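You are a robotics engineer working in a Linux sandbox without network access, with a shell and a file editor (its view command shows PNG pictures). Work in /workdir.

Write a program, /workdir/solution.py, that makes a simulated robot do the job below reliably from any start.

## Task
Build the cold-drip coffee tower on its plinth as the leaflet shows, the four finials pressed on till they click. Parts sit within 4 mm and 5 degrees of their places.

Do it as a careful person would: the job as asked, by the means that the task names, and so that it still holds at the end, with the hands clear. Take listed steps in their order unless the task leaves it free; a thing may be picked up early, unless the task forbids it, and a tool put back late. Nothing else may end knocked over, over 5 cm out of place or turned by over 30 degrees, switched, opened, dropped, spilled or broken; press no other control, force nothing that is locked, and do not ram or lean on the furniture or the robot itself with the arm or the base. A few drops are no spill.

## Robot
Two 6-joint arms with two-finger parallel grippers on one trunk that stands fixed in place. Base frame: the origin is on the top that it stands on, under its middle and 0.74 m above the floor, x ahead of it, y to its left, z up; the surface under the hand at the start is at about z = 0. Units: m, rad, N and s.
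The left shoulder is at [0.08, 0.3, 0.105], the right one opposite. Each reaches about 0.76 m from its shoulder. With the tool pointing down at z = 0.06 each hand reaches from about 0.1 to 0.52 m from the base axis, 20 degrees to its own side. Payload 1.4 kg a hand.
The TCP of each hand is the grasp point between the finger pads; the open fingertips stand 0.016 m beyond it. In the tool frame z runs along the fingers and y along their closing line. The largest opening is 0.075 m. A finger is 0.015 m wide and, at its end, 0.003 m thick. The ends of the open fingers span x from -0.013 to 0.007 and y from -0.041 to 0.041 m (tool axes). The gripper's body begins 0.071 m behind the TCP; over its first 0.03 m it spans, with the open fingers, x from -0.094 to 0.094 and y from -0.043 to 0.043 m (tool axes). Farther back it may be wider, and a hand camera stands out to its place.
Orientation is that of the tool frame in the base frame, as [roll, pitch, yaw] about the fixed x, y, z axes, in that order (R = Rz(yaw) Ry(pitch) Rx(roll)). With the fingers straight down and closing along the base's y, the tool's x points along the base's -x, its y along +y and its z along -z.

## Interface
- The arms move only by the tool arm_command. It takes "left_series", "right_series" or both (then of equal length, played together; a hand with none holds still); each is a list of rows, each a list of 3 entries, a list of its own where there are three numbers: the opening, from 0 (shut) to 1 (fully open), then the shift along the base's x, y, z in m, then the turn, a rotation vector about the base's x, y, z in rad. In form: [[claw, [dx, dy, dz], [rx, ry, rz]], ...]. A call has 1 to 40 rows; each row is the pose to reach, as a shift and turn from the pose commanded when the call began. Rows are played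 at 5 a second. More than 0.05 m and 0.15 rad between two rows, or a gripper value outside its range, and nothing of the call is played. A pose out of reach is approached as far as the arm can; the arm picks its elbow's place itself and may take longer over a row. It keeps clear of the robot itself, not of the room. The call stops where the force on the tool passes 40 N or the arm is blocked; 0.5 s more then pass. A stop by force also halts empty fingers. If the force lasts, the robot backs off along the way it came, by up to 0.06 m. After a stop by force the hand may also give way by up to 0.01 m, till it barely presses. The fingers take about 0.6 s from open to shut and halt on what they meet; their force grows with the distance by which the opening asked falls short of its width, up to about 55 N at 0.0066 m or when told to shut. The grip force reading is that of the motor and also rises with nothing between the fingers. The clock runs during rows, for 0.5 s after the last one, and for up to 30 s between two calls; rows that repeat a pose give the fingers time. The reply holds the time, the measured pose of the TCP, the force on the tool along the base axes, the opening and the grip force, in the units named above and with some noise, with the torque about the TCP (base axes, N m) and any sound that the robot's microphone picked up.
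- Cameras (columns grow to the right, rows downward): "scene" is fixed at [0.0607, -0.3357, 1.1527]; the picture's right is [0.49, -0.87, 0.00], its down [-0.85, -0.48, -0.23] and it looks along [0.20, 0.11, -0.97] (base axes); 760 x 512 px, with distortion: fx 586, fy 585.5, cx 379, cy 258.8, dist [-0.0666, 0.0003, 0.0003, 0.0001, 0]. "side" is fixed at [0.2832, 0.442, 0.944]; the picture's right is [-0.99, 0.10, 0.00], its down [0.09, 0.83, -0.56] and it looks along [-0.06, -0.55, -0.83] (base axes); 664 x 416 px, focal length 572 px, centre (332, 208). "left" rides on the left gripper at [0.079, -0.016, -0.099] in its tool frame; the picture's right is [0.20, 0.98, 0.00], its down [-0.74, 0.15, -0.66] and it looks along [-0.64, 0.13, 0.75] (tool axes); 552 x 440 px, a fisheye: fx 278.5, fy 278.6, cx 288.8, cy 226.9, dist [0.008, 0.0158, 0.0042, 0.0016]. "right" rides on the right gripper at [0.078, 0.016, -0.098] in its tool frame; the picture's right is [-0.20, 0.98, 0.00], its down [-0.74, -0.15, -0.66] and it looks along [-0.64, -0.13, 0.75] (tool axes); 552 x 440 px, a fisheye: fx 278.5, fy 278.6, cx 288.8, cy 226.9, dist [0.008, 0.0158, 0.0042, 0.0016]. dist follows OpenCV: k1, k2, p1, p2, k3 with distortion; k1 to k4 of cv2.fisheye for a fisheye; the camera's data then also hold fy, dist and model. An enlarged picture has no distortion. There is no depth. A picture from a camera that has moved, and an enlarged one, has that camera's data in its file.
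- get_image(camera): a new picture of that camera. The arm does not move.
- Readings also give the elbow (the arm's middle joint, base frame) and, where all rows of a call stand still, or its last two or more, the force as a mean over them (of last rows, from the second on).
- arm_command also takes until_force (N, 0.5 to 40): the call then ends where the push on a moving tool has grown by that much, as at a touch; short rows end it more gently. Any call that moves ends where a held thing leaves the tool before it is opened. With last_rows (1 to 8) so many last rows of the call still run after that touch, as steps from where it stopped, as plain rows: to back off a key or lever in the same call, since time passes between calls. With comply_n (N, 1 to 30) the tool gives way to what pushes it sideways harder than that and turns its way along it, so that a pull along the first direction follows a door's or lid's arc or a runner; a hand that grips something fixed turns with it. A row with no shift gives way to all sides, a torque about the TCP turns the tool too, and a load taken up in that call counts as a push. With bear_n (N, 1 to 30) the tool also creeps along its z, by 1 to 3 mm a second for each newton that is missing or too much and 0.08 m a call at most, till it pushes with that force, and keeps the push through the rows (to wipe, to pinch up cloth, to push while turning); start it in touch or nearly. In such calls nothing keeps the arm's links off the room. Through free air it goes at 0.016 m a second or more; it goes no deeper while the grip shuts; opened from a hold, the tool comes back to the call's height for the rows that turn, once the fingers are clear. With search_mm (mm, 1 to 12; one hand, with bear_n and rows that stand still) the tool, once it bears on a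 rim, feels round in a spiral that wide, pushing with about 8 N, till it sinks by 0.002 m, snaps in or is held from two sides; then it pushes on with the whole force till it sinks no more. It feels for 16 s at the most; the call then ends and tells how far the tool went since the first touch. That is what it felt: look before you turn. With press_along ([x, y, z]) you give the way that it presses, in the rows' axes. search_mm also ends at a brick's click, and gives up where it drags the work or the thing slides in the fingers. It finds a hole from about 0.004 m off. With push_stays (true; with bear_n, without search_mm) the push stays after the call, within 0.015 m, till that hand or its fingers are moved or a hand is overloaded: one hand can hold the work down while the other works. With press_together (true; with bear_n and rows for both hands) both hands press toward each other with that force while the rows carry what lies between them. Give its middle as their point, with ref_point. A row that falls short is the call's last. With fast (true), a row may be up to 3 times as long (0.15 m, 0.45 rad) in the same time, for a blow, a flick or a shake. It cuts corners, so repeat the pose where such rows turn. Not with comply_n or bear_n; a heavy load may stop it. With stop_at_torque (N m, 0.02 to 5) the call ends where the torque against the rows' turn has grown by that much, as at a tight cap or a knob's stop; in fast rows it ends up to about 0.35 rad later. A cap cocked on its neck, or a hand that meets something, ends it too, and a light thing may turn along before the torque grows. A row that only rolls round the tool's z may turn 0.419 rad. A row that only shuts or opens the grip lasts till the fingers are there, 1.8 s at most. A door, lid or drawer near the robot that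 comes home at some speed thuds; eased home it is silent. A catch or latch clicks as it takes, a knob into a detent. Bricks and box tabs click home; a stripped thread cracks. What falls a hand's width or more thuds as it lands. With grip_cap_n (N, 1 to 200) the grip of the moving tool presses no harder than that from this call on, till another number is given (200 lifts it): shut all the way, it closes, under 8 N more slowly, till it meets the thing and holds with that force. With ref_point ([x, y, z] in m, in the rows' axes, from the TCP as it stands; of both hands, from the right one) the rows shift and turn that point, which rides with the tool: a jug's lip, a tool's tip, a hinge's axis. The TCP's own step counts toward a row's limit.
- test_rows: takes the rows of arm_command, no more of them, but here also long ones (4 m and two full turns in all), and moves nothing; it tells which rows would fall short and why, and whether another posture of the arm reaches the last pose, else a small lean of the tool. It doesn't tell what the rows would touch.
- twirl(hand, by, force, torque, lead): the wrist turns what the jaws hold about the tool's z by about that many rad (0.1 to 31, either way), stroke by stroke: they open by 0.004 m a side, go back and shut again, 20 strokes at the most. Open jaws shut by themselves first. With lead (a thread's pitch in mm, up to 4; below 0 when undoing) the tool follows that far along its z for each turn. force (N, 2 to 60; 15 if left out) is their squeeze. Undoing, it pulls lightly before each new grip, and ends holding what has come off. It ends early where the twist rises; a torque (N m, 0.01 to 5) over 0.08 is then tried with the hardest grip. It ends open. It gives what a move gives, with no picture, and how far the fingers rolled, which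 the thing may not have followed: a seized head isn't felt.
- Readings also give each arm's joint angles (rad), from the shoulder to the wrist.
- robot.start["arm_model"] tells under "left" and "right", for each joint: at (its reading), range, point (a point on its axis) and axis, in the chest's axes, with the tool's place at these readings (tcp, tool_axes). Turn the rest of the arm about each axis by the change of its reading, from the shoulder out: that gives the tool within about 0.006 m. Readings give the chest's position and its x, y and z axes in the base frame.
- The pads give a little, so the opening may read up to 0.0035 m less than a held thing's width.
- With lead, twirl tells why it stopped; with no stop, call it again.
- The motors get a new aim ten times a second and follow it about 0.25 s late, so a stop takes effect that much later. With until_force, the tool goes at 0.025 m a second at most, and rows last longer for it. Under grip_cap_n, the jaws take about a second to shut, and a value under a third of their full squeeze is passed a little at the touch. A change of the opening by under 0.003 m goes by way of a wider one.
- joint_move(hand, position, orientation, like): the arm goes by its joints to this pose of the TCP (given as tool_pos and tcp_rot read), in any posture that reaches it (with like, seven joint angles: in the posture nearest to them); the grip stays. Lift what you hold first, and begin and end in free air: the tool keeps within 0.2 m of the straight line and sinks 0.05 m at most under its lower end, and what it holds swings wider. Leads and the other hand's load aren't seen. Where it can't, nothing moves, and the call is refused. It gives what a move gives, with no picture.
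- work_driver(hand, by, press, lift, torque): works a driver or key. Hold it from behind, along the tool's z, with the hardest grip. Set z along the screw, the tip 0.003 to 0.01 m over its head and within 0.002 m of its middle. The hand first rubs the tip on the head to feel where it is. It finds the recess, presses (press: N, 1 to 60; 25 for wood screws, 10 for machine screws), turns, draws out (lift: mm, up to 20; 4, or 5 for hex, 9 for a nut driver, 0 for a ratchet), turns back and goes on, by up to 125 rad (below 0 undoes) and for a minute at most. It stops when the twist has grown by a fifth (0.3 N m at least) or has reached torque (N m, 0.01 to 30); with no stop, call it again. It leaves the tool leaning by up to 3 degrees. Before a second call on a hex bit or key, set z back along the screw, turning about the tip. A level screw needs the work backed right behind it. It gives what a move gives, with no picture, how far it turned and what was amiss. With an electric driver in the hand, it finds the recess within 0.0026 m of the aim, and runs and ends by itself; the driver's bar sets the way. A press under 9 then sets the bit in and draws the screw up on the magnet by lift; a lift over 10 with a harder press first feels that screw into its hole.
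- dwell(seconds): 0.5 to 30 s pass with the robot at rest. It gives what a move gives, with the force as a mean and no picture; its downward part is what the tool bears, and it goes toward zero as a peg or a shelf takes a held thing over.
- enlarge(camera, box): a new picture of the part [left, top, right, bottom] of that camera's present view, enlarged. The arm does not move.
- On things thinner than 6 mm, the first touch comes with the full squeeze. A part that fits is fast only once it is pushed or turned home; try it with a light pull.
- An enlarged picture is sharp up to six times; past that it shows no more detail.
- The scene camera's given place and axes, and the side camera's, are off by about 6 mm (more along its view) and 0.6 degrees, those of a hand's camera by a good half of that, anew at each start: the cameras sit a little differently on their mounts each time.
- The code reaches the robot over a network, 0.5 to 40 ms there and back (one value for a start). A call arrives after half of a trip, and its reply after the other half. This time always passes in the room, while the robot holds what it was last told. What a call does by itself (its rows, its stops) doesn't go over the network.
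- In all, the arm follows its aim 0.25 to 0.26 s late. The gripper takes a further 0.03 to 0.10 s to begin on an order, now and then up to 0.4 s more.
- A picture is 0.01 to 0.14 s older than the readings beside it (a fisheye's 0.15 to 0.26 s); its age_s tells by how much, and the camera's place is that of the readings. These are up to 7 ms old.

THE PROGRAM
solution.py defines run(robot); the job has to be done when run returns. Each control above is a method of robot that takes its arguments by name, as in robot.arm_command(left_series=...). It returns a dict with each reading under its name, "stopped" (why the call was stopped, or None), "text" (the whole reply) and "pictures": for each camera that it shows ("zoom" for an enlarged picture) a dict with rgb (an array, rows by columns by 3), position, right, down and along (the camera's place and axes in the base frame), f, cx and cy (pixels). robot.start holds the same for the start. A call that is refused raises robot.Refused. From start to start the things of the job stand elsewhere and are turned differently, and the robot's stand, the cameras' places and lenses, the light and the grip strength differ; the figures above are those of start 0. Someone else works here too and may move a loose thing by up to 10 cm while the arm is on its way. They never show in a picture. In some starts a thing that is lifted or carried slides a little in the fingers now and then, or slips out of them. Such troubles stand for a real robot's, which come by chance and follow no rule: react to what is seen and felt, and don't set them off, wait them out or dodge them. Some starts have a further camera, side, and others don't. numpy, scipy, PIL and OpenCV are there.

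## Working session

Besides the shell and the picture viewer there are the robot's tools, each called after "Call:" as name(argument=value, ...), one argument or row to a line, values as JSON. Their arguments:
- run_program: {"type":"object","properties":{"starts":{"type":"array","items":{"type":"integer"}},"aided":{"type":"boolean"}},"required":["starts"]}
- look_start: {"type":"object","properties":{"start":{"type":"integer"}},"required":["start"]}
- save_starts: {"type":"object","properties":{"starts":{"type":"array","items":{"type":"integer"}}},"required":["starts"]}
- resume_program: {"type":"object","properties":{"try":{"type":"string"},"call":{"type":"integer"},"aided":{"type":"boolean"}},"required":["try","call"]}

Start 0 reads:
clock: 0.0
left_tool_pos: [0.3982, 0.2942, 0.1259]
left_tcp_rot: [-3.129, -0.005, -3.138]
left_force: [-0.7, -1.0, 0.1]
left_torque: [-0.02, -0.03, -0.02]
left_grip_width: 0.075
left_finger_force: 0.1
left_joint angles: [0.009, 0.438, 0.0, 1.285, 1.422, 1.559, 0.012]
left_elbow: [0.1921, 0.2992, 0.3441]
right_tool_pos: [0.3943, -0.295, 0.1272]
right_tcp_rot: [3.131, -0.033, 3.136]
right_force: [0.1, 0.5, -0.8]
right_torque: [-0.02, 0.0, 0.02]
right_grip_width: 0.075
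right_finger_force: 0.0
right_joint angles: [0.007, 0.452, 0.0, 1.267, 1.456, 1.56, 0.012]
right_elbow: [0.1949, -0.299, 0.343]
chest position: [-0.0002, -0.0, 0.1048]
chest axes: [[1.0, 0.0, 0.0], [0.0, 1.0, 0.0], [0.0, 0.0, 1.0]]
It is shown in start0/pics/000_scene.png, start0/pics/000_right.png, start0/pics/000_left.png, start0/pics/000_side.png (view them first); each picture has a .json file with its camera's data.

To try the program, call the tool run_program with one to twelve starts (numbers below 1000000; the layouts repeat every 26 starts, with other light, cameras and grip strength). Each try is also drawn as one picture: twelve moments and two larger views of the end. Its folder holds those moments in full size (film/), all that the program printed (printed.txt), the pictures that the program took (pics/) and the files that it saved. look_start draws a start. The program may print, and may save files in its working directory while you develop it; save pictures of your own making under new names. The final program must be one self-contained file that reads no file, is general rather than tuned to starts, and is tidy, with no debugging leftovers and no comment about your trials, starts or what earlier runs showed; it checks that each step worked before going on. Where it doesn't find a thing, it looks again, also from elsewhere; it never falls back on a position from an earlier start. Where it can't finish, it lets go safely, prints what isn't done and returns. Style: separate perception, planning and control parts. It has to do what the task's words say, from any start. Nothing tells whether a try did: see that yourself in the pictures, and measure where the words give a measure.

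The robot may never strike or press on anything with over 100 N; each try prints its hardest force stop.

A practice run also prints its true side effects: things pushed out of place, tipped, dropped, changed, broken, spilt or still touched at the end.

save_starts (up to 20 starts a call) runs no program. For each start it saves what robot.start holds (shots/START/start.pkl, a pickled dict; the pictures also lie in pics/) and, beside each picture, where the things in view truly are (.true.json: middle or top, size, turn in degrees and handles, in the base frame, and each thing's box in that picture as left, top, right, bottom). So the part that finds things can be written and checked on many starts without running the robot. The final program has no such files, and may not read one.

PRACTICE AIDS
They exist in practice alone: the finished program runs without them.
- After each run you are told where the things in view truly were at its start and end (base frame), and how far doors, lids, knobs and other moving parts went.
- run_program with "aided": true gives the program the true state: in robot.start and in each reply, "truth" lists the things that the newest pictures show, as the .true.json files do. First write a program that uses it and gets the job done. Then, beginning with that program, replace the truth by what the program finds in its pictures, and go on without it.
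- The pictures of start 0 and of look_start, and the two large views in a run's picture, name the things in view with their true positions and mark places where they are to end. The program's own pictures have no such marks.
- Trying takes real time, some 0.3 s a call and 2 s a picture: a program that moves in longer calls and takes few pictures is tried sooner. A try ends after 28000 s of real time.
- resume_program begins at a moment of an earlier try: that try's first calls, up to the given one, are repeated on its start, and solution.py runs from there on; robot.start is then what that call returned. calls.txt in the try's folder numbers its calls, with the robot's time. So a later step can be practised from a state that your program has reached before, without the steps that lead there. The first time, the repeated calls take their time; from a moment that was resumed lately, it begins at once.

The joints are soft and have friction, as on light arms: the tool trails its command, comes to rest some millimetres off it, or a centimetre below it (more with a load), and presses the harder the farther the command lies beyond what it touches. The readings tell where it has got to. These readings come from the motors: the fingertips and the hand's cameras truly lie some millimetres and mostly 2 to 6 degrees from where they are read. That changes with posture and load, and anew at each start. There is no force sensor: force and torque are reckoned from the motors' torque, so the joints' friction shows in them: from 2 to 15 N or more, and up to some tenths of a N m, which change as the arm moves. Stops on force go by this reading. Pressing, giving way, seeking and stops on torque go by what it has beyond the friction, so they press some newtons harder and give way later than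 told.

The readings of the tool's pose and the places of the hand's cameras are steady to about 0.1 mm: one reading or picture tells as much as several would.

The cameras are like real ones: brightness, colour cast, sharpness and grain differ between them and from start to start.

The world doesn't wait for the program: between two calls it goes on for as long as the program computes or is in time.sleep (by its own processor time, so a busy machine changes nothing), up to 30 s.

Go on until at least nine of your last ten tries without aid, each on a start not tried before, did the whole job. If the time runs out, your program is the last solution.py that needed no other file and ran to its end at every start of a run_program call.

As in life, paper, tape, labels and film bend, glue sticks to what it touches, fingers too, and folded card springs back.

```bash
cd /workdir; ls -laR . | head -50; for f in start0/pics/*.json; do echo $f; cat $f; echo; done; nproc; free -g; python3 -c "import numpy, scipy, cv2, PIL; print(numpy.__version__, scipy.__version__, cv2.__version__, PIL.__version__)"; python3 --version
```

```text
.:
total 16
drwxr-xr-x  4 agent agent 4096 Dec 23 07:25 .
drwxr-xr-x 22 root  root  4096 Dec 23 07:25 ..
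drwxr-xr-x  2 agent agent 4096 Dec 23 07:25 pics
drwxr-xr-x  3 agent agent 4096 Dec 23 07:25 start0

./pics:
total 8
drwxr-xr-x 2 agent agent 4096 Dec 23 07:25 .
drwxr-xr-x 4 agent agent 4096 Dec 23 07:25 ..

./start0:
total 12
drwxr-xr-x 3 agent agent 4096 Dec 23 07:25 .
drwxr-xr-x 4 agent agent 4096 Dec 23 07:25 ..
drwxr-xr-x 2 agent agent 4096 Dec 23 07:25 pics

./start0/pics:
total 1516
drwxr-xr-x 2 agent agent   4096 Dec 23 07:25 .
drwxr-xr-x 3 agent agent   4096 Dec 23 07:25 ..
-rw-r--r-- 1 agent agent    269 Jan  1  1970 000_left.json
-rw-r--r-- 1 agent agent 325859 Jan  1  1970 000_left.png
-rw-r--r-- 1 agent agent    273 Jan  1  1970 000_right.json
-rw-r--r-- 1 agent agent 308544 Jan  1  1970 000_right.png
-rw-r--r-- 1 agent agent    276 Jan  1  1970 000_scene.json
-rw-r--r-- 1 agent agent 505135 Jan  1  1970 000_scene.png
-rw-r--r-- 1 agent agent    195 Jan  1  1970 000_side.json
-rw-r--r-- 1 agent agent 380458 Jan  1  1970 000_side.png
start0/pics/000_left.json
{"position": [0.3198, 0.2788, 0.226], "right": [-0.2061, 0.9785, -0.0115], "down": [0.7422, 0.164, 0.6498], "along": [0.6377, 0.1254, -0.76], "f": 278.5, "cx": 288.8, "cy": 226.9, "fy": 278.6, "dist": [0.008, 0.0158, 0.0042, 0.0016], "model": "fisheye", "age_s": 0.165}
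start0/pics/000_right.json
{"position": [0.3195, -0.2791, 0.2274], "right": [0.2079, 0.9782, 0.0013], "down": [0.7599, -0.1623, 0.6295], "along": [0.6159, -0.1299, -0.777], "f": 278.5, "cx": 288.8, "cy": 226.9, "fy": 278.6, "dist": [0.008, 0.0158, 0.0042, 0.0016], "model": "fisheye", "age_s": 0.234}
start0/pics/000_scene.json
{"position": [0.0607, -0.3357, 1.1527], "right": [0.4912, -0.8711, 0.0], "down": [-0.8481, -0.4782, -0.2281], "along": [0.1987, 0.112, -0.9736], "f": 586.0, "cx": 379.0, "cy": 258.8, "fy": 585.5, "dist": [-0.0666, 0.0003, 0.0003, 0.0001, 0], "model": "radial", "age_s": 0.033}
start0/pics/000_side.json
{"position": [0.2832, 0.442, 0.944], "right": [-0.9947, 0.1029, 0.0], "down": [0.0855, 0.827, -0.5557], "along": [-0.0572, -0.5528, -0.8314], "f": 571.5, "cx": 332.0, "cy": 208.0, "age_s": 0.039}
2
               total        used        free      shared  buff/cache   available
Mem:               3           0           3           0           0           3
Swap:              0           0           0
2.3.5 1.16.1 4.12.0 12.3.0
Python 3.13.15
```

View /workdir/start0/pics/000_scene.png

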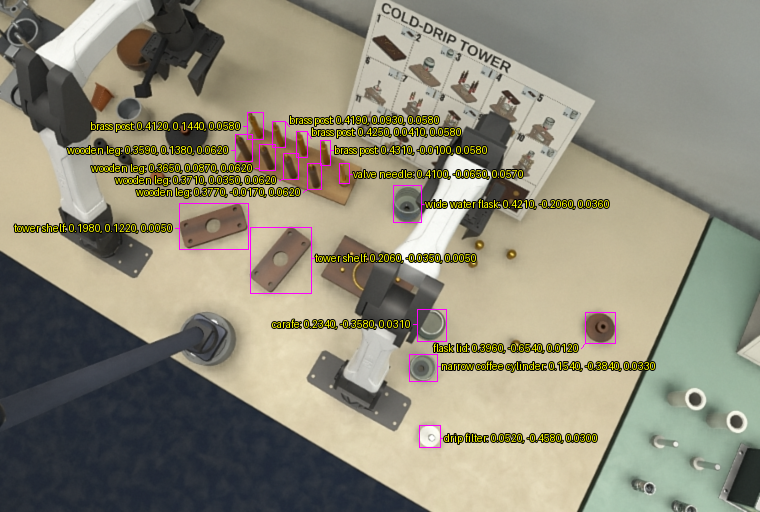

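View /workdir/start0/pics/000_side.png

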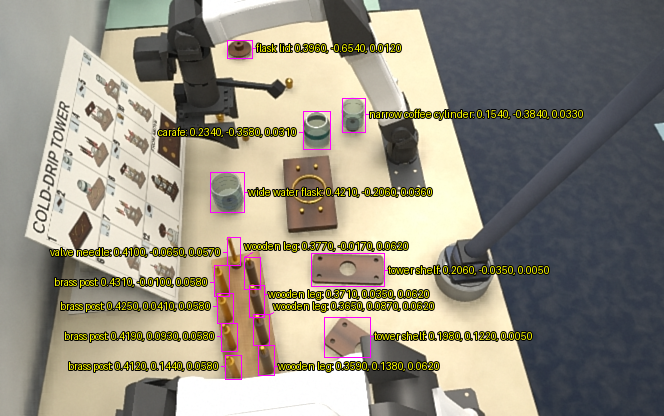

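View /workdir/start0/pics/000_left.png

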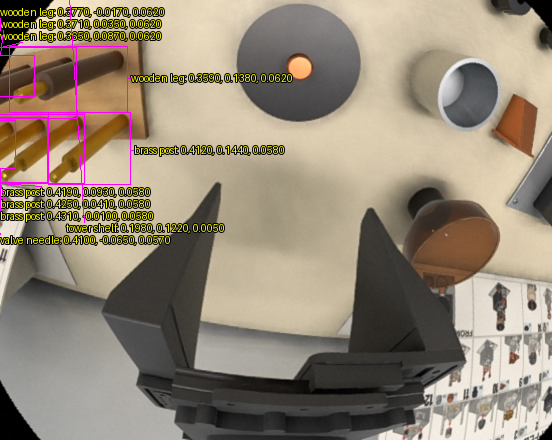

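View /workdir/start0/pics/000_right.png

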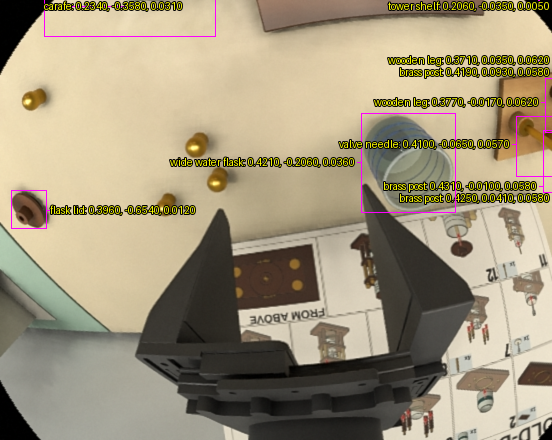

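Call:
save_starts(
  starts=[0,1,2,3,4,5,6,7,8,9,10,11,12],
)

```text
shots/0: start.pkl, pics/000_scene.true.json, pics/000_right.true.json, pics/000_left.true.json, pics/000_side.true.json
shots/1: start.pkl, pics/000_scene.true.json, pics/000_right.true.json, pics/000_left.true.json, pics/000_side.true.json
shots/2: start.pkl, pics/000_scene.true.json, pics/000_right.true.json, pics/000_left.true.json, pics/000_side.true.json
shots/3: start.pkl, pics/000_scene.true.json, pics/000_right.true.json, pics/000_left.true.json, pics/000_side.true.json
shots/4: start.pkl, pics/000_scene.true.json, pics/000_right.true.json, pics/000_left.true.json, pics/000_side.true.json
shots/5: start.pkl, pics/000_scene.true.json, pics/000_right.true.json, pics/000_left.true.json, pics/000_side.true.json
shots/6: start.pkl, pics/000_scene.true.json, pics/000_right.true.json, pics/000_left.true.json, pics/000_side.true.json
shots/7: start.pkl, pics/000_scene.true.json, pics/000_right.true.json, pics/000_left.true.json, pics/000_side.true.json
shots/8: start.pkl, pics/000_scene.true.json, pics/000_right.true.json, pics/000_left.true.json, pics/000_side.true.json
shots/9: start.pkl, pics/000_scene.true.json, pics/000_right.true.json, pics/000_left.true.json, pics/000_side.true.json
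shots/10: start.pkl, pics/000_scene.true.json, pics/000_right.true.json, pics/000_left.true.json, pics/000_side.true.json
shots/11: start.pkl, pics/000_scene.true.json, pics/000_right.true.json, pics/000_left.true.json, pics/000_side.true.json
shots/12: start.pkl, pics/000_scene.true.json, pics/000_right.true.json, pics/000_left.true.json, pics/000_side.true.json
```

```bash
cd /workdir; ls -R shots | head -40; cat shots/0/pics/*scene.true.json
```

```text
shots:
0
1
10
11
12
2
3
4
5
6
7
8
9

shots/0:
pics
start.pkl

shots/0/pics:
000_left.json
000_left.png
000_left.true.json
000_right.json
000_right.png
000_right.true.json
000_scene.json
000_scene.png
000_scene.true.json
000_side.json
000_side.png
000_side.true.json

shots/1:
pics
start.pkl

shots/1/pics:
000_left.json
000_left.png
{"time_s": 0.0, "things": [{"name": "wooden leg", "centre": [0.359, 0.138, 0.062], "size": [0.017, 0.017, 0.105], "yaw": -83.0, "tilt": 0, "foot_top_z": [0.009, 0.114], "box": [235, 134, 252, 161]}, {"name": "brass post", "centre": [0.412, 0.144, 0.058], "size": [0.014, 0.014, 0.098], "yaw": -83.0, "tilt": 0, "foot_top_z": [0.009, 0.107], "box": [247, 112, 263, 139]}, {"name": "wooden leg", "centre": [0.365, 0.087, 0.062], "size": [0.017, 0.017, 0.105], "yaw": -83.0, "tilt": 0, "foot_top_z": [0.009, 0.114], "box": [259, 144, 275, 170]}, {"name": "brass post", "centre": [0.419, 0.093, 0.058], "size": [0.014, 0.014, 0.098], "yaw": -83.0, "tilt": 0, "foot_top_z": [0.009, 0.107], "box": [272, 121, 285, 147]}, {"name": "wooden leg", "centre": [0.371, 0.035, 0.062], "size": [0.017, 0.017, 0.105], "yaw": -83.0, "tilt": 0, "foot_top_z": [0.009, 0.114], "box": [283, 153, 298, 179]}, {"name": "brass post", "centre": [0.425, 0.041, 0.058], "size": [0.014, 0.014, 0.098], "yaw": -83.0, "tilt": 0, "foot_top_z":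 [0.009, 0.107], "box": [296, 131, 307, 157]}, {"name": "wooden leg", "centre": [0.377, -0.017, 0.062], "size": [0.017, 0.017, 0.105], "yaw": -83.0, "tilt": 0, "foot_top_z": [0.009, 0.114], "box": [307, 163, 321, 189]}, {"name": "brass post", "centre": [0.431, -0.01, 0.058], "size": [0.014, 0.014, 0.098], "yaw": -83.0, "tilt": 0, "foot_top_z": [0.009, 0.107], "box": [320, 140, 330, 165]}, {"name": "tower shelf", "centre": [0.206, -0.035, 0.005], "size": [0.132, 0.058, 0.01], "yaw": -8.0, "tilt": 0, "foot_top_z": [0.0, 0.01], "box": [250, 227, 311, 293]}, {"name": "tower shelf", "centre": [0.198, 0.122, 0.005], "size": [0.132, 0.058, 0.01], "yaw": -42.0, "tilt": 0, "foot_top_z": [0.0, 0.01], "box": [179, 203, 248, 249]}, {"name": "carafe", "centre": [0.234, -0.358, 0.031], "size": [0.057, 0.057, 0.062], "yaw": -11.0, "tilt": 0, "foot_top_z": [0.0, 0.062], "box": [417, 309, 446, 341]}, {"name": "narrow coffee cylinder", "centre": [0.154, -0.384, 0.033], "size": [0.048, 0.048, 0.066], "yaw": 79.0, "tilt": 0, "foot_top_z": [0.0, 0.066], "box": [409, 354, 437, 381]}, {"name": "wide water flask", "centre": [0.421, -0.206, 0.036], "size": [0.057, 0.057, 0.072], "yaw": -157.0, "tilt": 0, "foot_top_z": [0.0, 0.072], "box": [393, 185, 421, 222]}, {"name": "drip filter", "centre": [0.052, -0.458, 0.03], "size": [0.039, 0.039, 0.06], "yaw": 19.0, "tilt": 0, "foot_top_z": [0.0, 0.06], "box": [419, 425, 440, 447]}, {"name": "valve needle", "centre": [0.41, -0.065, 0.057], "size": [0.018, 0.018, 0.094], "yaw": -83.0, "tilt": 0, "foot_top_z": [0.01, 0.104], "box": [339, 163, 349, 183]}, {"name": "flask lid", "centre": [0.396, -0.654, 0.012], "size": [0.058, 0.058, 0.024], "yaw": 8.0, "tilt": 0, "foot_top_z": [0.0, 0.024], "box": [585, 312, 615, 343]}]}
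```

```bash
cd /workdir; cat > show.py <<'E'
import pickle,json,sys,glob
import numpy as np
s=pickle.load(open('shots/0/start.pkl','rb'))
for k,v in s.items():
    if k=='pictures':
        for c,p in v.items(): print(c,{a:(b if a!='rgb' else b.shape) for a,b in p.items()})
    else: print(k,':',v)
for n in range(13):
    T={}
    for f in glob.glob(f'shots/{n}/pics/*.true.json'):
        for t in json.load(open(f))['things']:
            T[(t['name'],tuple(t['centre']))]=t
    print('---',n, [f.split('_')[-1] for f in glob.glob(f'shots/{n}/pics/*.png')])
    if n<3:
      for k in sorted(T):
        t=T[k]; print('  ',{a:b for a,b in t.items() if a!='box'})
E
python3 show.py
```

```text
stopped : None
text : clock: 0.0
left_tool_pos: [0.3982, 0.2942, 0.1259]
left_tcp_rot: [-3.129, -0.005, -3.138]
left_force: [-0.7, -1.0, 0.1]
left_torque: [-0.02, -0.03, -0.02]
left_grip_width: 0.075
left_finger_force: 0.1
left_joint angles: [0.009, 0.438, 0.0, 1.285, 1.422, 1.559, 0.012]
left_elbow: [0.1921, 0.2992, 0.3441]
right_tool_pos: [0.3943, -0.295, 0.1272]
right_tcp_rot: [3.131, -0.033, 3.136]
right_force: [0.1, 0.5, -0.8]
right_torque: [-0.02, 0.0, 0.02]
right_grip_width: 0.075
right_finger_force: 0.0
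right_joint angles: [0.007, 0.452, 0.0, 1.267, 1.456, 1.56, 0.012]
right_elbow: [0.1949, -0.299, 0.343]
chest position: [-0.0002, -0.0, 0.1048]
chest axes: [[1.0, 0.0, 0.0], [0.0, 1.0, 0.0], [0.0, 0.0, 1.0]]
clock : 0.0
left_tool_pos : [0.3982, 0.2942, 0.1259]
left_tcp_rot : [-3.129, -0.005, -3.138]
left_force : [-0.7, -1.0, 0.1]
left_torque : [-0.02, -0.03, -0.02]
left_grip_width : 0.075
left_finger_force : 0.1
left_joint angles : [0.009, 0.438, 0.0, 1.285, 1.422, 1.559, 0.012]
left_elbow : [0.1921, 0.2992, 0.3441]
right_tool_pos : [0.3943, -0.295, 0.1272]
right_tcp_rot : [3.131, -0.033, 3.136]
right_force : [0.1, 0.5, -0.8]
right_torque : [-0.02, 0.0, 0.02]
right_grip_width : 0.075
right_finger_force : 0.0
right_joint angles : [0.007, 0.452, 0.0, 1.267, 1.456, 1.56, 0.012]
right_elbow : [0.1949, -0.299, 0.343]
chest position : [-0.0002, -0.0, 0.1048]
chest axes : [[1.0, 0.0, 0.0], [0.0, 1.0, 0.0], [0.0, 0.0, 1.0]]
scene {'position': array([ 0.0607, -0.3357,  1.1527]), 'right': array([ 0.4912, -0.8711,  0.    ]), 'down': array([-0.8481, -0.4782, -0.2281]), 'along': array([ 0.1987,  0.112 , -0.9736]), 'f': 586.0, 'cx': 379.0, 'cy': 258.8, 'fy': 585.5, 'dist': array([-0.0666,  0.0003,  0.0003,  0.0001,  0.    ]), 'model': 'radial', 'age_s': 0.033, 'rgb': (512, 760, 3)}
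right {'position': array([ 0.3195, -0.2791,  0.2274]), 'right': array([0.2079, 0.9782, 0.0013]), 'down': array([ 0.7599, -0.1623,  0.6295]), 'along': array([ 0.6159, -0.1299, -0.777 ]), 'f': 278.5, 'cx': 288.8, 'cy': 226.9, 'fy': 278.6, 'dist': array([0.008 , 0.0158, 0.0042, 0.0016]), 'model': 'fisheye', 'age_s': 0.234, 'rgb': (440, 552, 3)}
left {'position': array([0.3198, 0.2788, 0.226 ]), 'right': array([-0.2061,  0.9785, -0.0115]), 'down': array([0.7422, 0.164 , 0.6498]), 'along': array([ 0.6377,  0.1254, -0.76  ]), 'f': 278.5, 'cx': 288.8, 'cy': 226.9, 'fy': 278.6, 'dist': array([0.008 , 0.0158, 0.0042, 0.0016]), 'model': 'fisheye', 'age_s': 0.165, 'rgb': (440, 552, 3)}
side {'position': array([0.2832, 0.442 , 0.944 ]), 'right': array([-0.9947,  0.1029,  0.    ]), 'down': array([ 0.0855,  0.827 , -0.5557]), 'along': array([-0.0572, -0.5528, -0.8314]), 'f': 571.5, 'cx': 332.0, 'cy': 208.0, 'age_s': 0.039, 'rgb': (416, 664, 3)}
arm_model : {'left': {'at': [0.00942, 0.43878, 0.0, 1.28474, 1.42297, 1.55928, 0.01239], 'range': [[-2.58309, 3.01942], [-1.53589, 2.05949], [0.0, 0.0], [0.03491, 3.05433], [-1.53589, 1.53589], [0.03491, 3.10669], [-2.05949, 2.05949]], 'point': [[0.06, 0.3, -0.0409], [0.08, 0.2998, 0.0], [0.08, 0.2998, 0.0], [0.1922, 0.2987, 0.239], [0.4434, 0.2964, 0.2611], [0.4826, 0.296, 0.1869], [0.4429, 0.296, 0.1518]], 'axis': [[0.0, 0.0, -1.0], [0.0094, 1.0, 0.0], [0.0, 0.0, 0.0], [0.0094, 1.0, 0.0], [0.0094, 1.0, 0.0], [0.9999, -0.0094, -0.0049], [0.005, 0.0115, 0.9999]], 'slides': [False, False, False, False, False, False, False], 'tcp': [0.3982, 0.2944, 0.021], 'tool_axes': [[-1.0, -0.0031, 0.005], [-0.0032, 0.9999, -0.0115], [-0.005, -0.0115, -0.9999]]}, 'right': {'at': [0.00768, 0.45152, 0.0, 1.26728, 1.45578, 1.55998, 0.01292], 'range': [[-2.58309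, 3.01942], [-1.53589, 2.05949], [0.0, 0.0], [0.03491, 3.05433], [-1.53589, 1.53589], [0.03491, 3.10669], [-2.05949, 2.05949]], 'point': [[0.06, -0.3, -0.0409], [0.08, -0.2998, 0.0], [0.08, -0.2998, 0.0], [0.1952, -0.2989, 0.2376], [0.4464, -0.297, 0.2608], [0.4834, -0.2967, 0.1855], [0.4428, -0.2967, 0.1516]], 'axis': [[0.0, 0.0, 1.0], [-0.0078, 1.0, 0.0], [0.0, 0.0, 0.0], [-0.0078, 1.0, 0.0], [-0.0078, 1.0, 0.0], [-0.9994, -0.0078, 0.033], [-0.0331, 0.0105, -0.9994]], 'slides': [False, False, False, False, False, False, False], 'tcp': [0.3944, -0.295, 0.0221], 'tool_axes': [[-0.9994, 0.0051, 0.0331], [0.0054, 0.9999, 0.0104], [-0.0331, 0.0105, -0.9994]]}}
--- 0 ['scene.png', 'left.png', 'right.png', 'side.png']
   {'name': 'brass post', 'centre': [0.412, 0.144, 0.058], 'size': [0.014, 0.014, 0.098], 'yaw': -83.0, 'tilt': 0, 'foot_top_z': [0.009, 0.107]}
   {'name': 'brass post', 'centre': [0.419, 0.093, 0.058], 'size': [0.014, 0.014, 0.098], 'yaw': -83.0, 'tilt': 0, 'foot_top_z': [0.009, 0.107]}
   {'name': 'brass post', 'centre': [0.425, 0.041, 0.058], 'size': [0.014, 0.014, 0.098], 'yaw': -83.0, 'tilt': 0, 'foot_top_z': [0.009, 0.107]}
   {'name': 'brass post', 'centre': [0.431, -0.01, 0.058], 'size': [0.014, 0.014, 0.098], 'yaw': -83.0, 'tilt': 0, 'foot_top_z': [0.009, 0.107]}
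   {'name': 'carafe', 'centre': [0.234, -0.358, 0.031], 'size': [0.057, 0.057, 0.062], 'yaw': -11.0, 'tilt': 0, 'foot_top_z': [0.0, 0.062]}
   {'name': 'drip filter', 'centre': [0.052, -0.458, 0.03], 'size': [0.039, 0.039, 0.06], 'yaw': 19.0, 'tilt': 0, 'foot_top_z': [0.0, 0.06]}
   {'name': 'flask lid', 'centre': [0.396, -0.654, 0.012], 'size': [0.058, 0.058, 0.024], 'yaw': 8.0, 'tilt': 0, 'foot_top_z': [0.0, 0.024]}
   {'name': 'narrow coffee cylinder', 'centre': [0.154, -0.384, 0.033], 'size': [0.048, 0.048, 0.066], 'yaw': 79.0, 'tilt': 0, 'foot_top_z': [0.0, 0.066]}
   {'name': 'tower shelf', 'centre': [0.198, 0.122, 0.005], 'size': [0.132, 0.058, 0.01], 'yaw': -42.0, 'tilt': 0, 'foot_top_z': [0.0, 0.01]}
   {'name': 'tower shelf', 'centre': [0.206, -0.035, 0.005], 'size': [0.132, 0.058, 0.01], 'yaw': -8.0, 'tilt': 0, 'foot_top_z': [0.0, 0.01]}
   {'name': 'valve needle', 'centre': [0.41, -0.065, 0.057], 'size': [0.018, 0.018, 0.094], 'yaw': -83.0, 'tilt': 0, 'foot_top_z': [0.01, 0.104]}
   {'name': 'wide water flask', 'centre': [0.421, -0.206, 0.036], 'size': [0.057, 0.057, 0.072], 'yaw': -157.0, 'tilt': 0, 'foot_top_z': [0.0, 0.072]}
   {'name': 'wooden leg', 'centre': [0.359, 0.138, 0.062], 'size': [0.017, 0.017, 0.105], 'yaw': -83.0, 'tilt': 0, 'foot_top_z': [0.009, 0.114]}
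   {'name': 'wooden leg', 'centre': [0.365, 0.087, 0.062], 'size': [0.017, 0.017, 0.105], 'yaw': -83.0, 'tilt': 0, 'foot_top_z': [0.009, 0.114]}
   {'name': 'wooden leg', 'centre': [0.371, 0.035, 0.062], 'size': [0.017, 0.017, 0.105], 'yaw': -83.0, 'tilt': 0, 'foot_top_z': [0.009, 0.114]}
   {'name': 'wooden leg', 'centre': [0.377, -0.017, 0.062], 'size': [0.017, 0.017, 0.105], 'yaw': -83.0, 'tilt': 0, 'foot_top_z': [0.009, 0.114]}
--- 1 ['scene.png', 'left.png', 'right.png', 'side.png']
   {'name': 'brass post', 'centre': [0.444, 0.188, 0.058], 'size': [0.014, 0.014, 0.098], 'yaw': -104.0, 'tilt': 0, 'foot_top_z': [0.009, 0.107]}
   {'name': 'brass post', 'centre': [0.456, 0.239, 0.058], 'size': [0.014, 0.014, 0.098], 'yaw': -104.0, 'tilt': 0, 'foot_top_z': [0.009, 0.107]}
   {'name': 'brass post', 'centre': [0.469, 0.289, 0.058], 'size': [0.014, 0.014, 0.098], 'yaw': -104.0, 'tilt': 0, 'foot_top_z': [0.009, 0.107]}
   {'name': 'brass post', 'centre': [0.481, 0.34, 0.058], 'size': [0.014, 0.014, 0.098], 'yaw': -104.0, 'tilt': 0, 'foot_top_z': [0.009, 0.107]}
   {'name': 'carafe', 'centre': [0.428, -0.315, 0.031], 'size': [0.057, 0.057, 0.062], 'yaw': 108.0, 'tilt': 0, 'foot_top_z': [0.0, 0.062]}
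   {'name': 'drip filter', 'centre': [0.219, -0.483, 0.03], 'size': [0.039, 0.039, 0.06], 'yaw': 68.0, 'tilt': 0, 'foot_top_z': [0.0, 0.06]}
   {'name': 'flask lid', 'centre': [0.331, -0.379, 0.012], 'size': [0.058, 0.058, 0.024], 'yaw': -16.0, 'tilt': 0, 'foot_top_z': [0.0, 0.024]}
   {'name': 'narrow coffee cylinder', 'centre': [0.443, -0.473, 0.033], 'size': [0.048, 0.048, 0.066], 'yaw': 111.0, 'tilt': 0, 'foot_top_z': [0.0, 0.066]}
   {'name': 'tower shelf', 'centre': [0.146, 0.175, 0.005], 'size': [0.132, 0.058, 0.01], 'yaw': -165.0, 'tilt': 0, 'foot_top_z': [0.0, 0.01]}
   {'name': 'tower shelf', 'centre': [0.265, 0.31, 0.005], 'size': [0.132, 0.058, 0.01], 'yaw': 81.0, 'tilt': 0, 'foot_top_z': [0.0, 0.01]}
   {'name': 'valve needle', 'centre': [0.405, 0.144, 0.057], 'size': [0.018, 0.018, 0.094], 'yaw': -104.0, 'tilt': 0, 'foot_top_z': [0.01, 0.104]}
   {'name': 'wide water flask', 'centre': [0.136, -0.145, 0.036], 'size': [0.057, 0.057, 0.072], 'yaw': 43.0, 'tilt': 0, 'foot_top_z': [0.0, 0.072]}
   {'name': 'wooden leg', 'centre': [0.391, 0.201, 0.062], 'size': [0.017, 0.017, 0.105], 'yaw': -104.0, 'tilt': 0, 'foot_top_z': [0.009, 0.114]}
   {'name': 'wooden leg', 'centre': [0.404, 0.251, 0.062], 'size': [0.017, 0.017, 0.105], 'yaw': -104.0, 'tilt': 0, 'foot_top_z': [0.009, 0.114]}
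   {'name': 'wooden leg', 'centre': [0.416, 0.302, 0.062], 'size': [0.017, 0.017, 0.105], 'yaw': -104.0, 'tilt': 0, 'foot_top_z': [0.009, 0.114]}
   {'name': 'wooden leg', 'centre': [0.428, 0.352, 0.062], 'size': [0.017, 0.017, 0.105], 'yaw': -104.0, 'tilt': 0, 'foot_top_z': [0.009, 0.114]}
--- 2 ['scene.png', 'left.png', 'right.png', 'side.png']
   {'name': 'brass post', 'centre': [0.395, 0.074, 0.058], 'size': [0.014, 0.014, 0.098], 'yaw': -72.0, 'tilt': 0, 'foot_top_z': [0.009, 0.107]}
   {'name': 'brass post', 'centre': [0.411, 0.025, 0.058], 'size': [0.014, 0.014, 0.098], 'yaw': -72.0, 'tilt': 0, 'foot_top_z': [0.009, 0.107]}
   {'name': 'brass post', 'centre': [0.426, -0.025, 0.058], 'size': [0.014, 0.014, 0.098], 'yaw': -72.0, 'tilt': 0, 'foot_top_z': [0.009, 0.107]}
   {'name': 'brass post', 'centre': [0.442, -0.074, 0.058], 'size': [0.014, 0.014, 0.098], 'yaw': -72.0, 'tilt': 0, 'foot_top_z': [0.009, 0.107]}
   {'name': 'carafe', 'centre': [0.271, -0.618, 0.031], 'size': [0.057, 0.057, 0.062], 'yaw': -177.0, 'tilt': 0, 'foot_top_z': [0.0, 0.062]}
   {'name': 'drip filter', 'centre': [0.443, -0.282, 0.03], 'size': [0.039, 0.039, 0.06], 'yaw': 18.0, 'tilt': 0, 'foot_top_z': [0.0, 0.06]}
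   {'name': 'flask lid', 'centre': [0.218, -0.731, 0.012], 'size': [0.058, 0.058, 0.024], 'yaw': -141.0, 'tilt': 0, 'foot_top_z': [0.0, 0.024]}
   {'name': 'narrow coffee cylinder', 'centre': [0.166, -0.607, 0.033], 'size': [0.048, 0.048, 0.066], 'yaw': -97.0, 'tilt': 0, 'foot_top_z': [0.0, 0.066]}
   {'name': 'tower shelf', 'centre': [0.049, -0.164, 0.005], 'size': [0.132, 0.058, 0.01], 'yaw': 0.0, 'tilt': 0, 'foot_top_z': [0.0, 0.01]}
   {'name': 'tower shelf', 'centre': [0.134, 0.001, 0.005], 'size': [0.132, 0.058, 0.01], 'yaw': -25.0, 'tilt': 0, 'foot_top_z': [0.0, 0.01]}
   {'name': 'valve needle', 'centre': [0.432, -0.132, 0.057], 'size': [0.018, 0.018, 0.094], 'yaw': -72.0, 'tilt': 0, 'foot_top_z': [0.01, 0.104]}
   {'name': 'wide water flask', 'centre': [0.144, -0.454, 0.036], 'size': [0.057, 0.057, 0.072], 'yaw': 4.0, 'tilt': 0, 'foot_top_z': [0.0, 0.072]}
   {'name': 'wooden leg', 'centre': [0.343, 0.058, 0.062], 'size': [0.017, 0.017, 0.105], 'yaw': -72.0, 'tilt': 0, 'foot_top_z': [0.009, 0.114]}
   {'name': 'wooden leg', 'centre': [0.359, 0.008, 0.062], 'size': [0.017, 0.017, 0.105], 'yaw': -72.0, 'tilt': 0, 'foot_top_z': [0.009, 0.114]}
   {'name': 'wooden leg', 'centre': [0.375, -0.041, 0.062], 'size': [0.017, 0.017, 0.105], 'yaw': -72.0, 'tilt': 0, 'foot_top_z': [0.009, 0.114]}
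   {'name': 'wooden leg', 'centre': [0.391, -0.091, 0.062], 'size': [0.017, 0.017, 0.105], 'yaw': -72.0, 'tilt': 0, 'foot_top_z': [0.009, 0.114]}
--- 3 ['scene.png', 'left.png', 'right.png', 'side.png']
--- 4 ['scene.png', 'left.png', 'right.png', 'side.png']
--- 5 ['scene.png', 'left.png', 'right.png', 'side.png']
--- 6 ['scene.png', 'left.png', 'right.png', 'side.png']
--- 7 ['scene.png', 'left.png', 'right.png', 'side.png']
--- 8 ['scene.png', 'left.png', 'right.png', 'side.png']
--- 9 ['scene.png', 'left.png', 'right.png', 'side.png']
--- 10 ['scene.png', 'left.png', 'right.png', 'side.png']
--- 11 ['scene.png', 'left.png', 'right.png', 'side.png']
--- 12 ['scene.png', 'left.png', 'right.png', 'side.png']
```

View /workdir/shots/0/pics/000_scene.png

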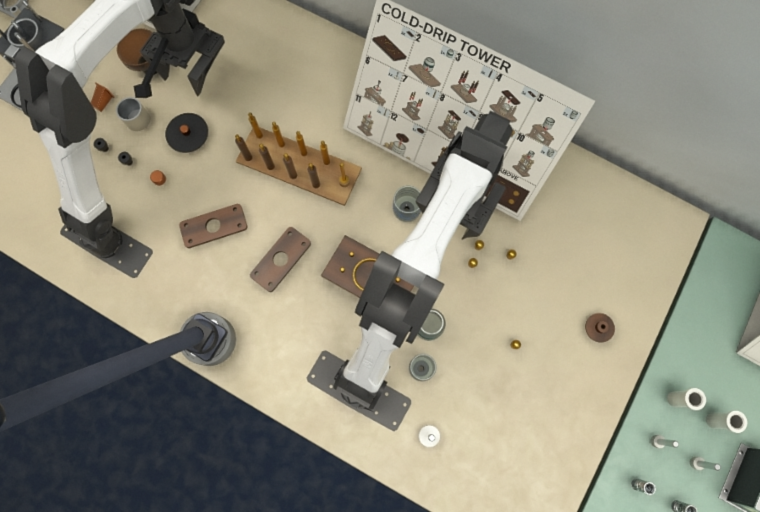

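```bash
cd /workdir; cat > mont.py <<'E'
import sys
from PIL import Image, ImageDraw
def mont(files,out,cols,scale=1.0,labels=None):
    ims=[Image.open(f).convert('RGB') if isinstance(f,str) else Image.fromarray(f) for f in files]
    ims=[i.resize((int(i.width*scale),int(i.height*scale)),Image.LANCZOS) for i in ims]
    w=max(i.width for i in ims);h=max(i.height for i in ims)
    rows=(len(ims)+cols-1)//cols
    M=Image.new('RGB',(w*cols,h*rows))
    d=ImageDraw.Draw(M)
    for k,i in enumerate(ims):
        M.paste(i,((k%cols)*w,(k//cols)*h))
        if labels: d.text(((k%cols)*w+3,(k//cols)*h+3),str(labels[k]),fill=(255,0,255))
    M.save(out)
if __name__=='__main__':
    mont(sys.argv[4:],sys.argv[1],int(sys.argv[2]),float(sys.argv[3]),[f[-28:] for f in sys.argv[4:]])
E
mkdir -p v; python3 mont.py v/a.png 2 1 shots/{1,2,3,4,5,6}/pics/000_scene.png;python3 mont.py v/b.png 2 1 shots/{7,8,9,10,11,12}/pics/000_scene.png
```

```text
(no output)
```

View /workdir/v/a.png

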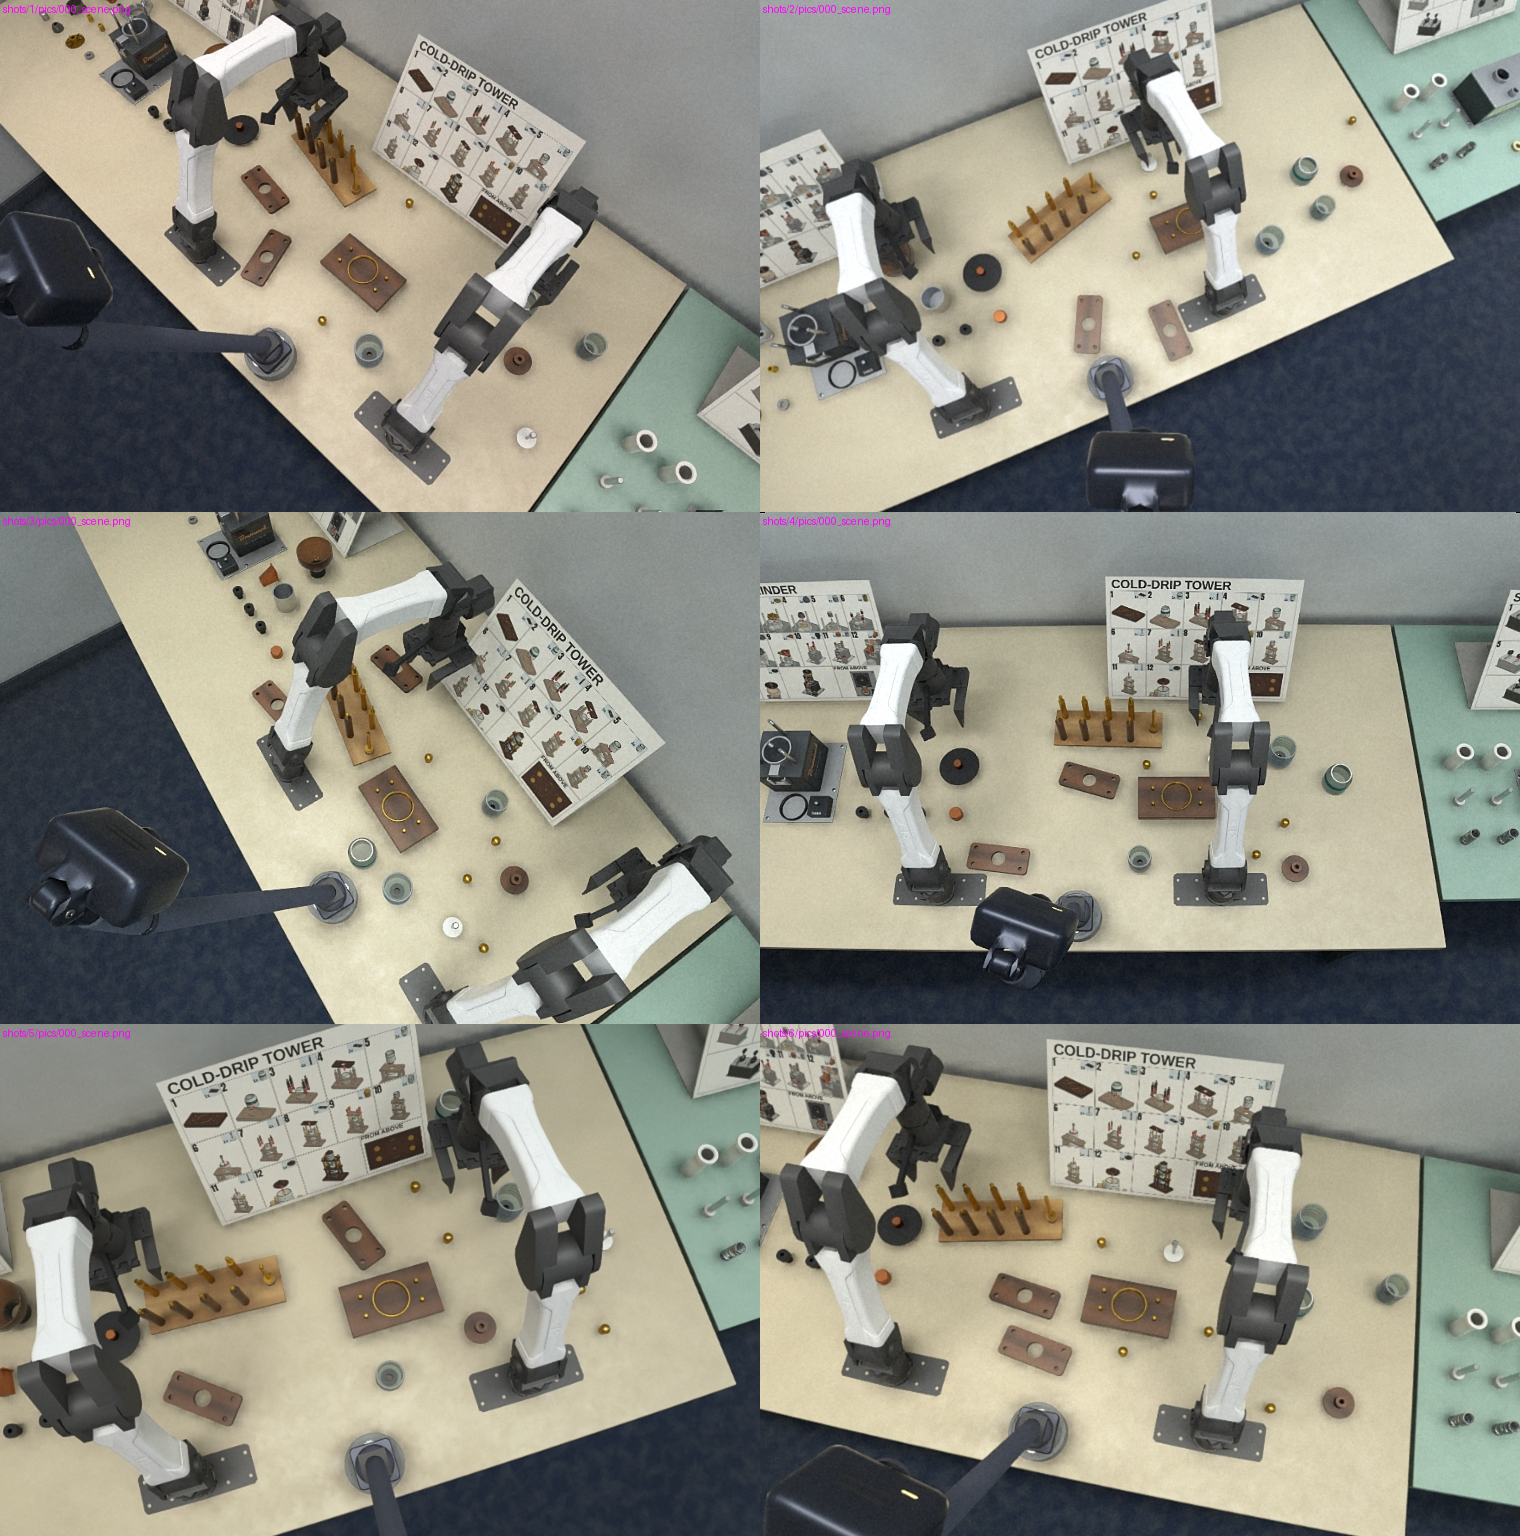

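View /workdir/v/b.png

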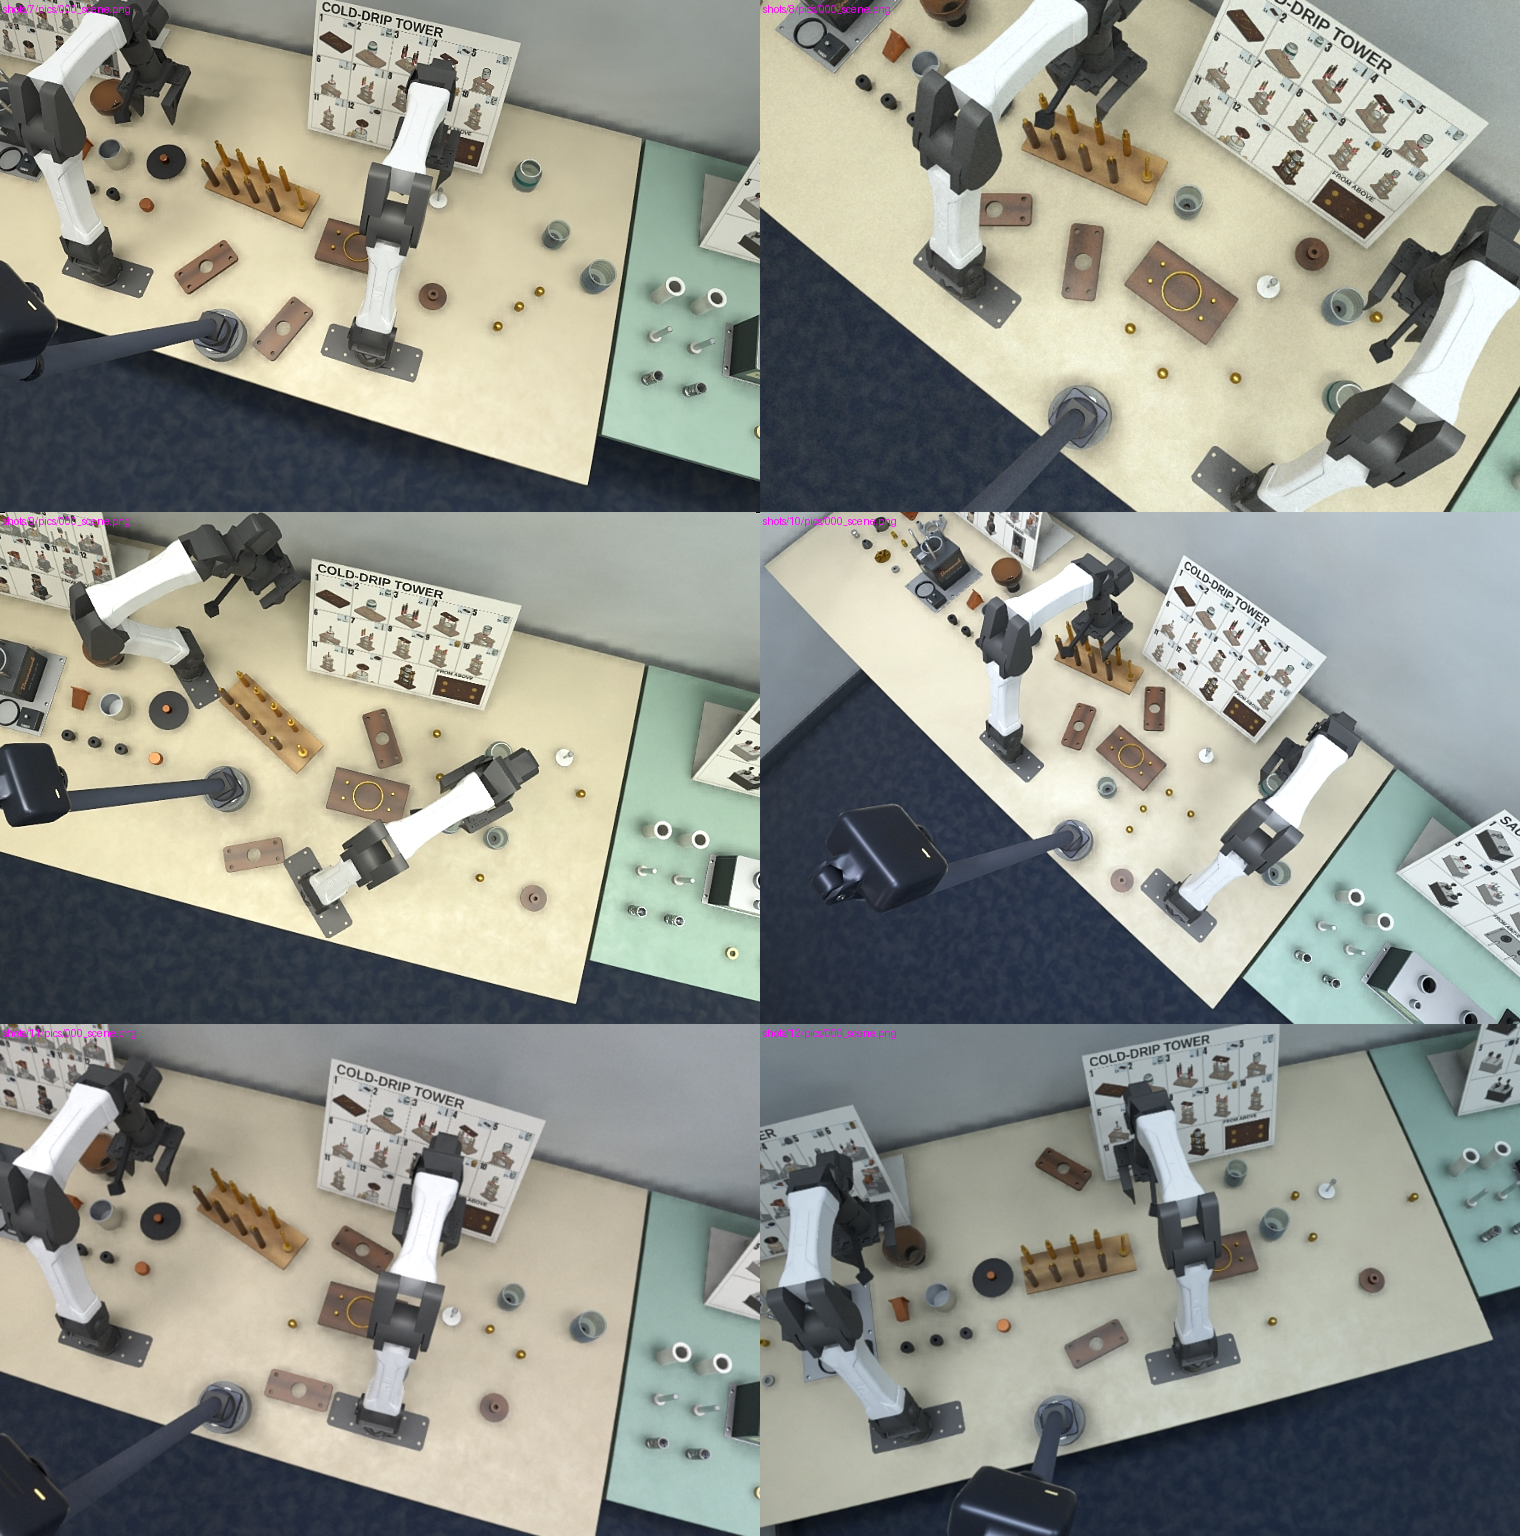

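```bash
cd /workdir; cat > solution.py <<'E'
import numpy as np, pickle
from PIL import Image
def run(robot):
    print(robot.start.get('truth'))
    print([a for a in dir(robot) if not a.startswith('_')])
    k=0
    for box in ([415,0,600,125],[480,40,665,165],[560,90,745,215],[410,70,595,195],[480,130,665,255],[400,0,740,260],[360,235,485,345],[245,85,415,210],[490,225,630,335],[545,370,620,425]):
        r=robot.enlarge(camera='scene',box=box)
        p=r['pictures']['zoom']
        print({a:(b if a!='rgb' else b.shape) for a,b in p.items()}, r['text'])
        Image.fromarray(p['rgb']).save(f'z{k}.png');k+=1
E
```

```text
(no output)
```

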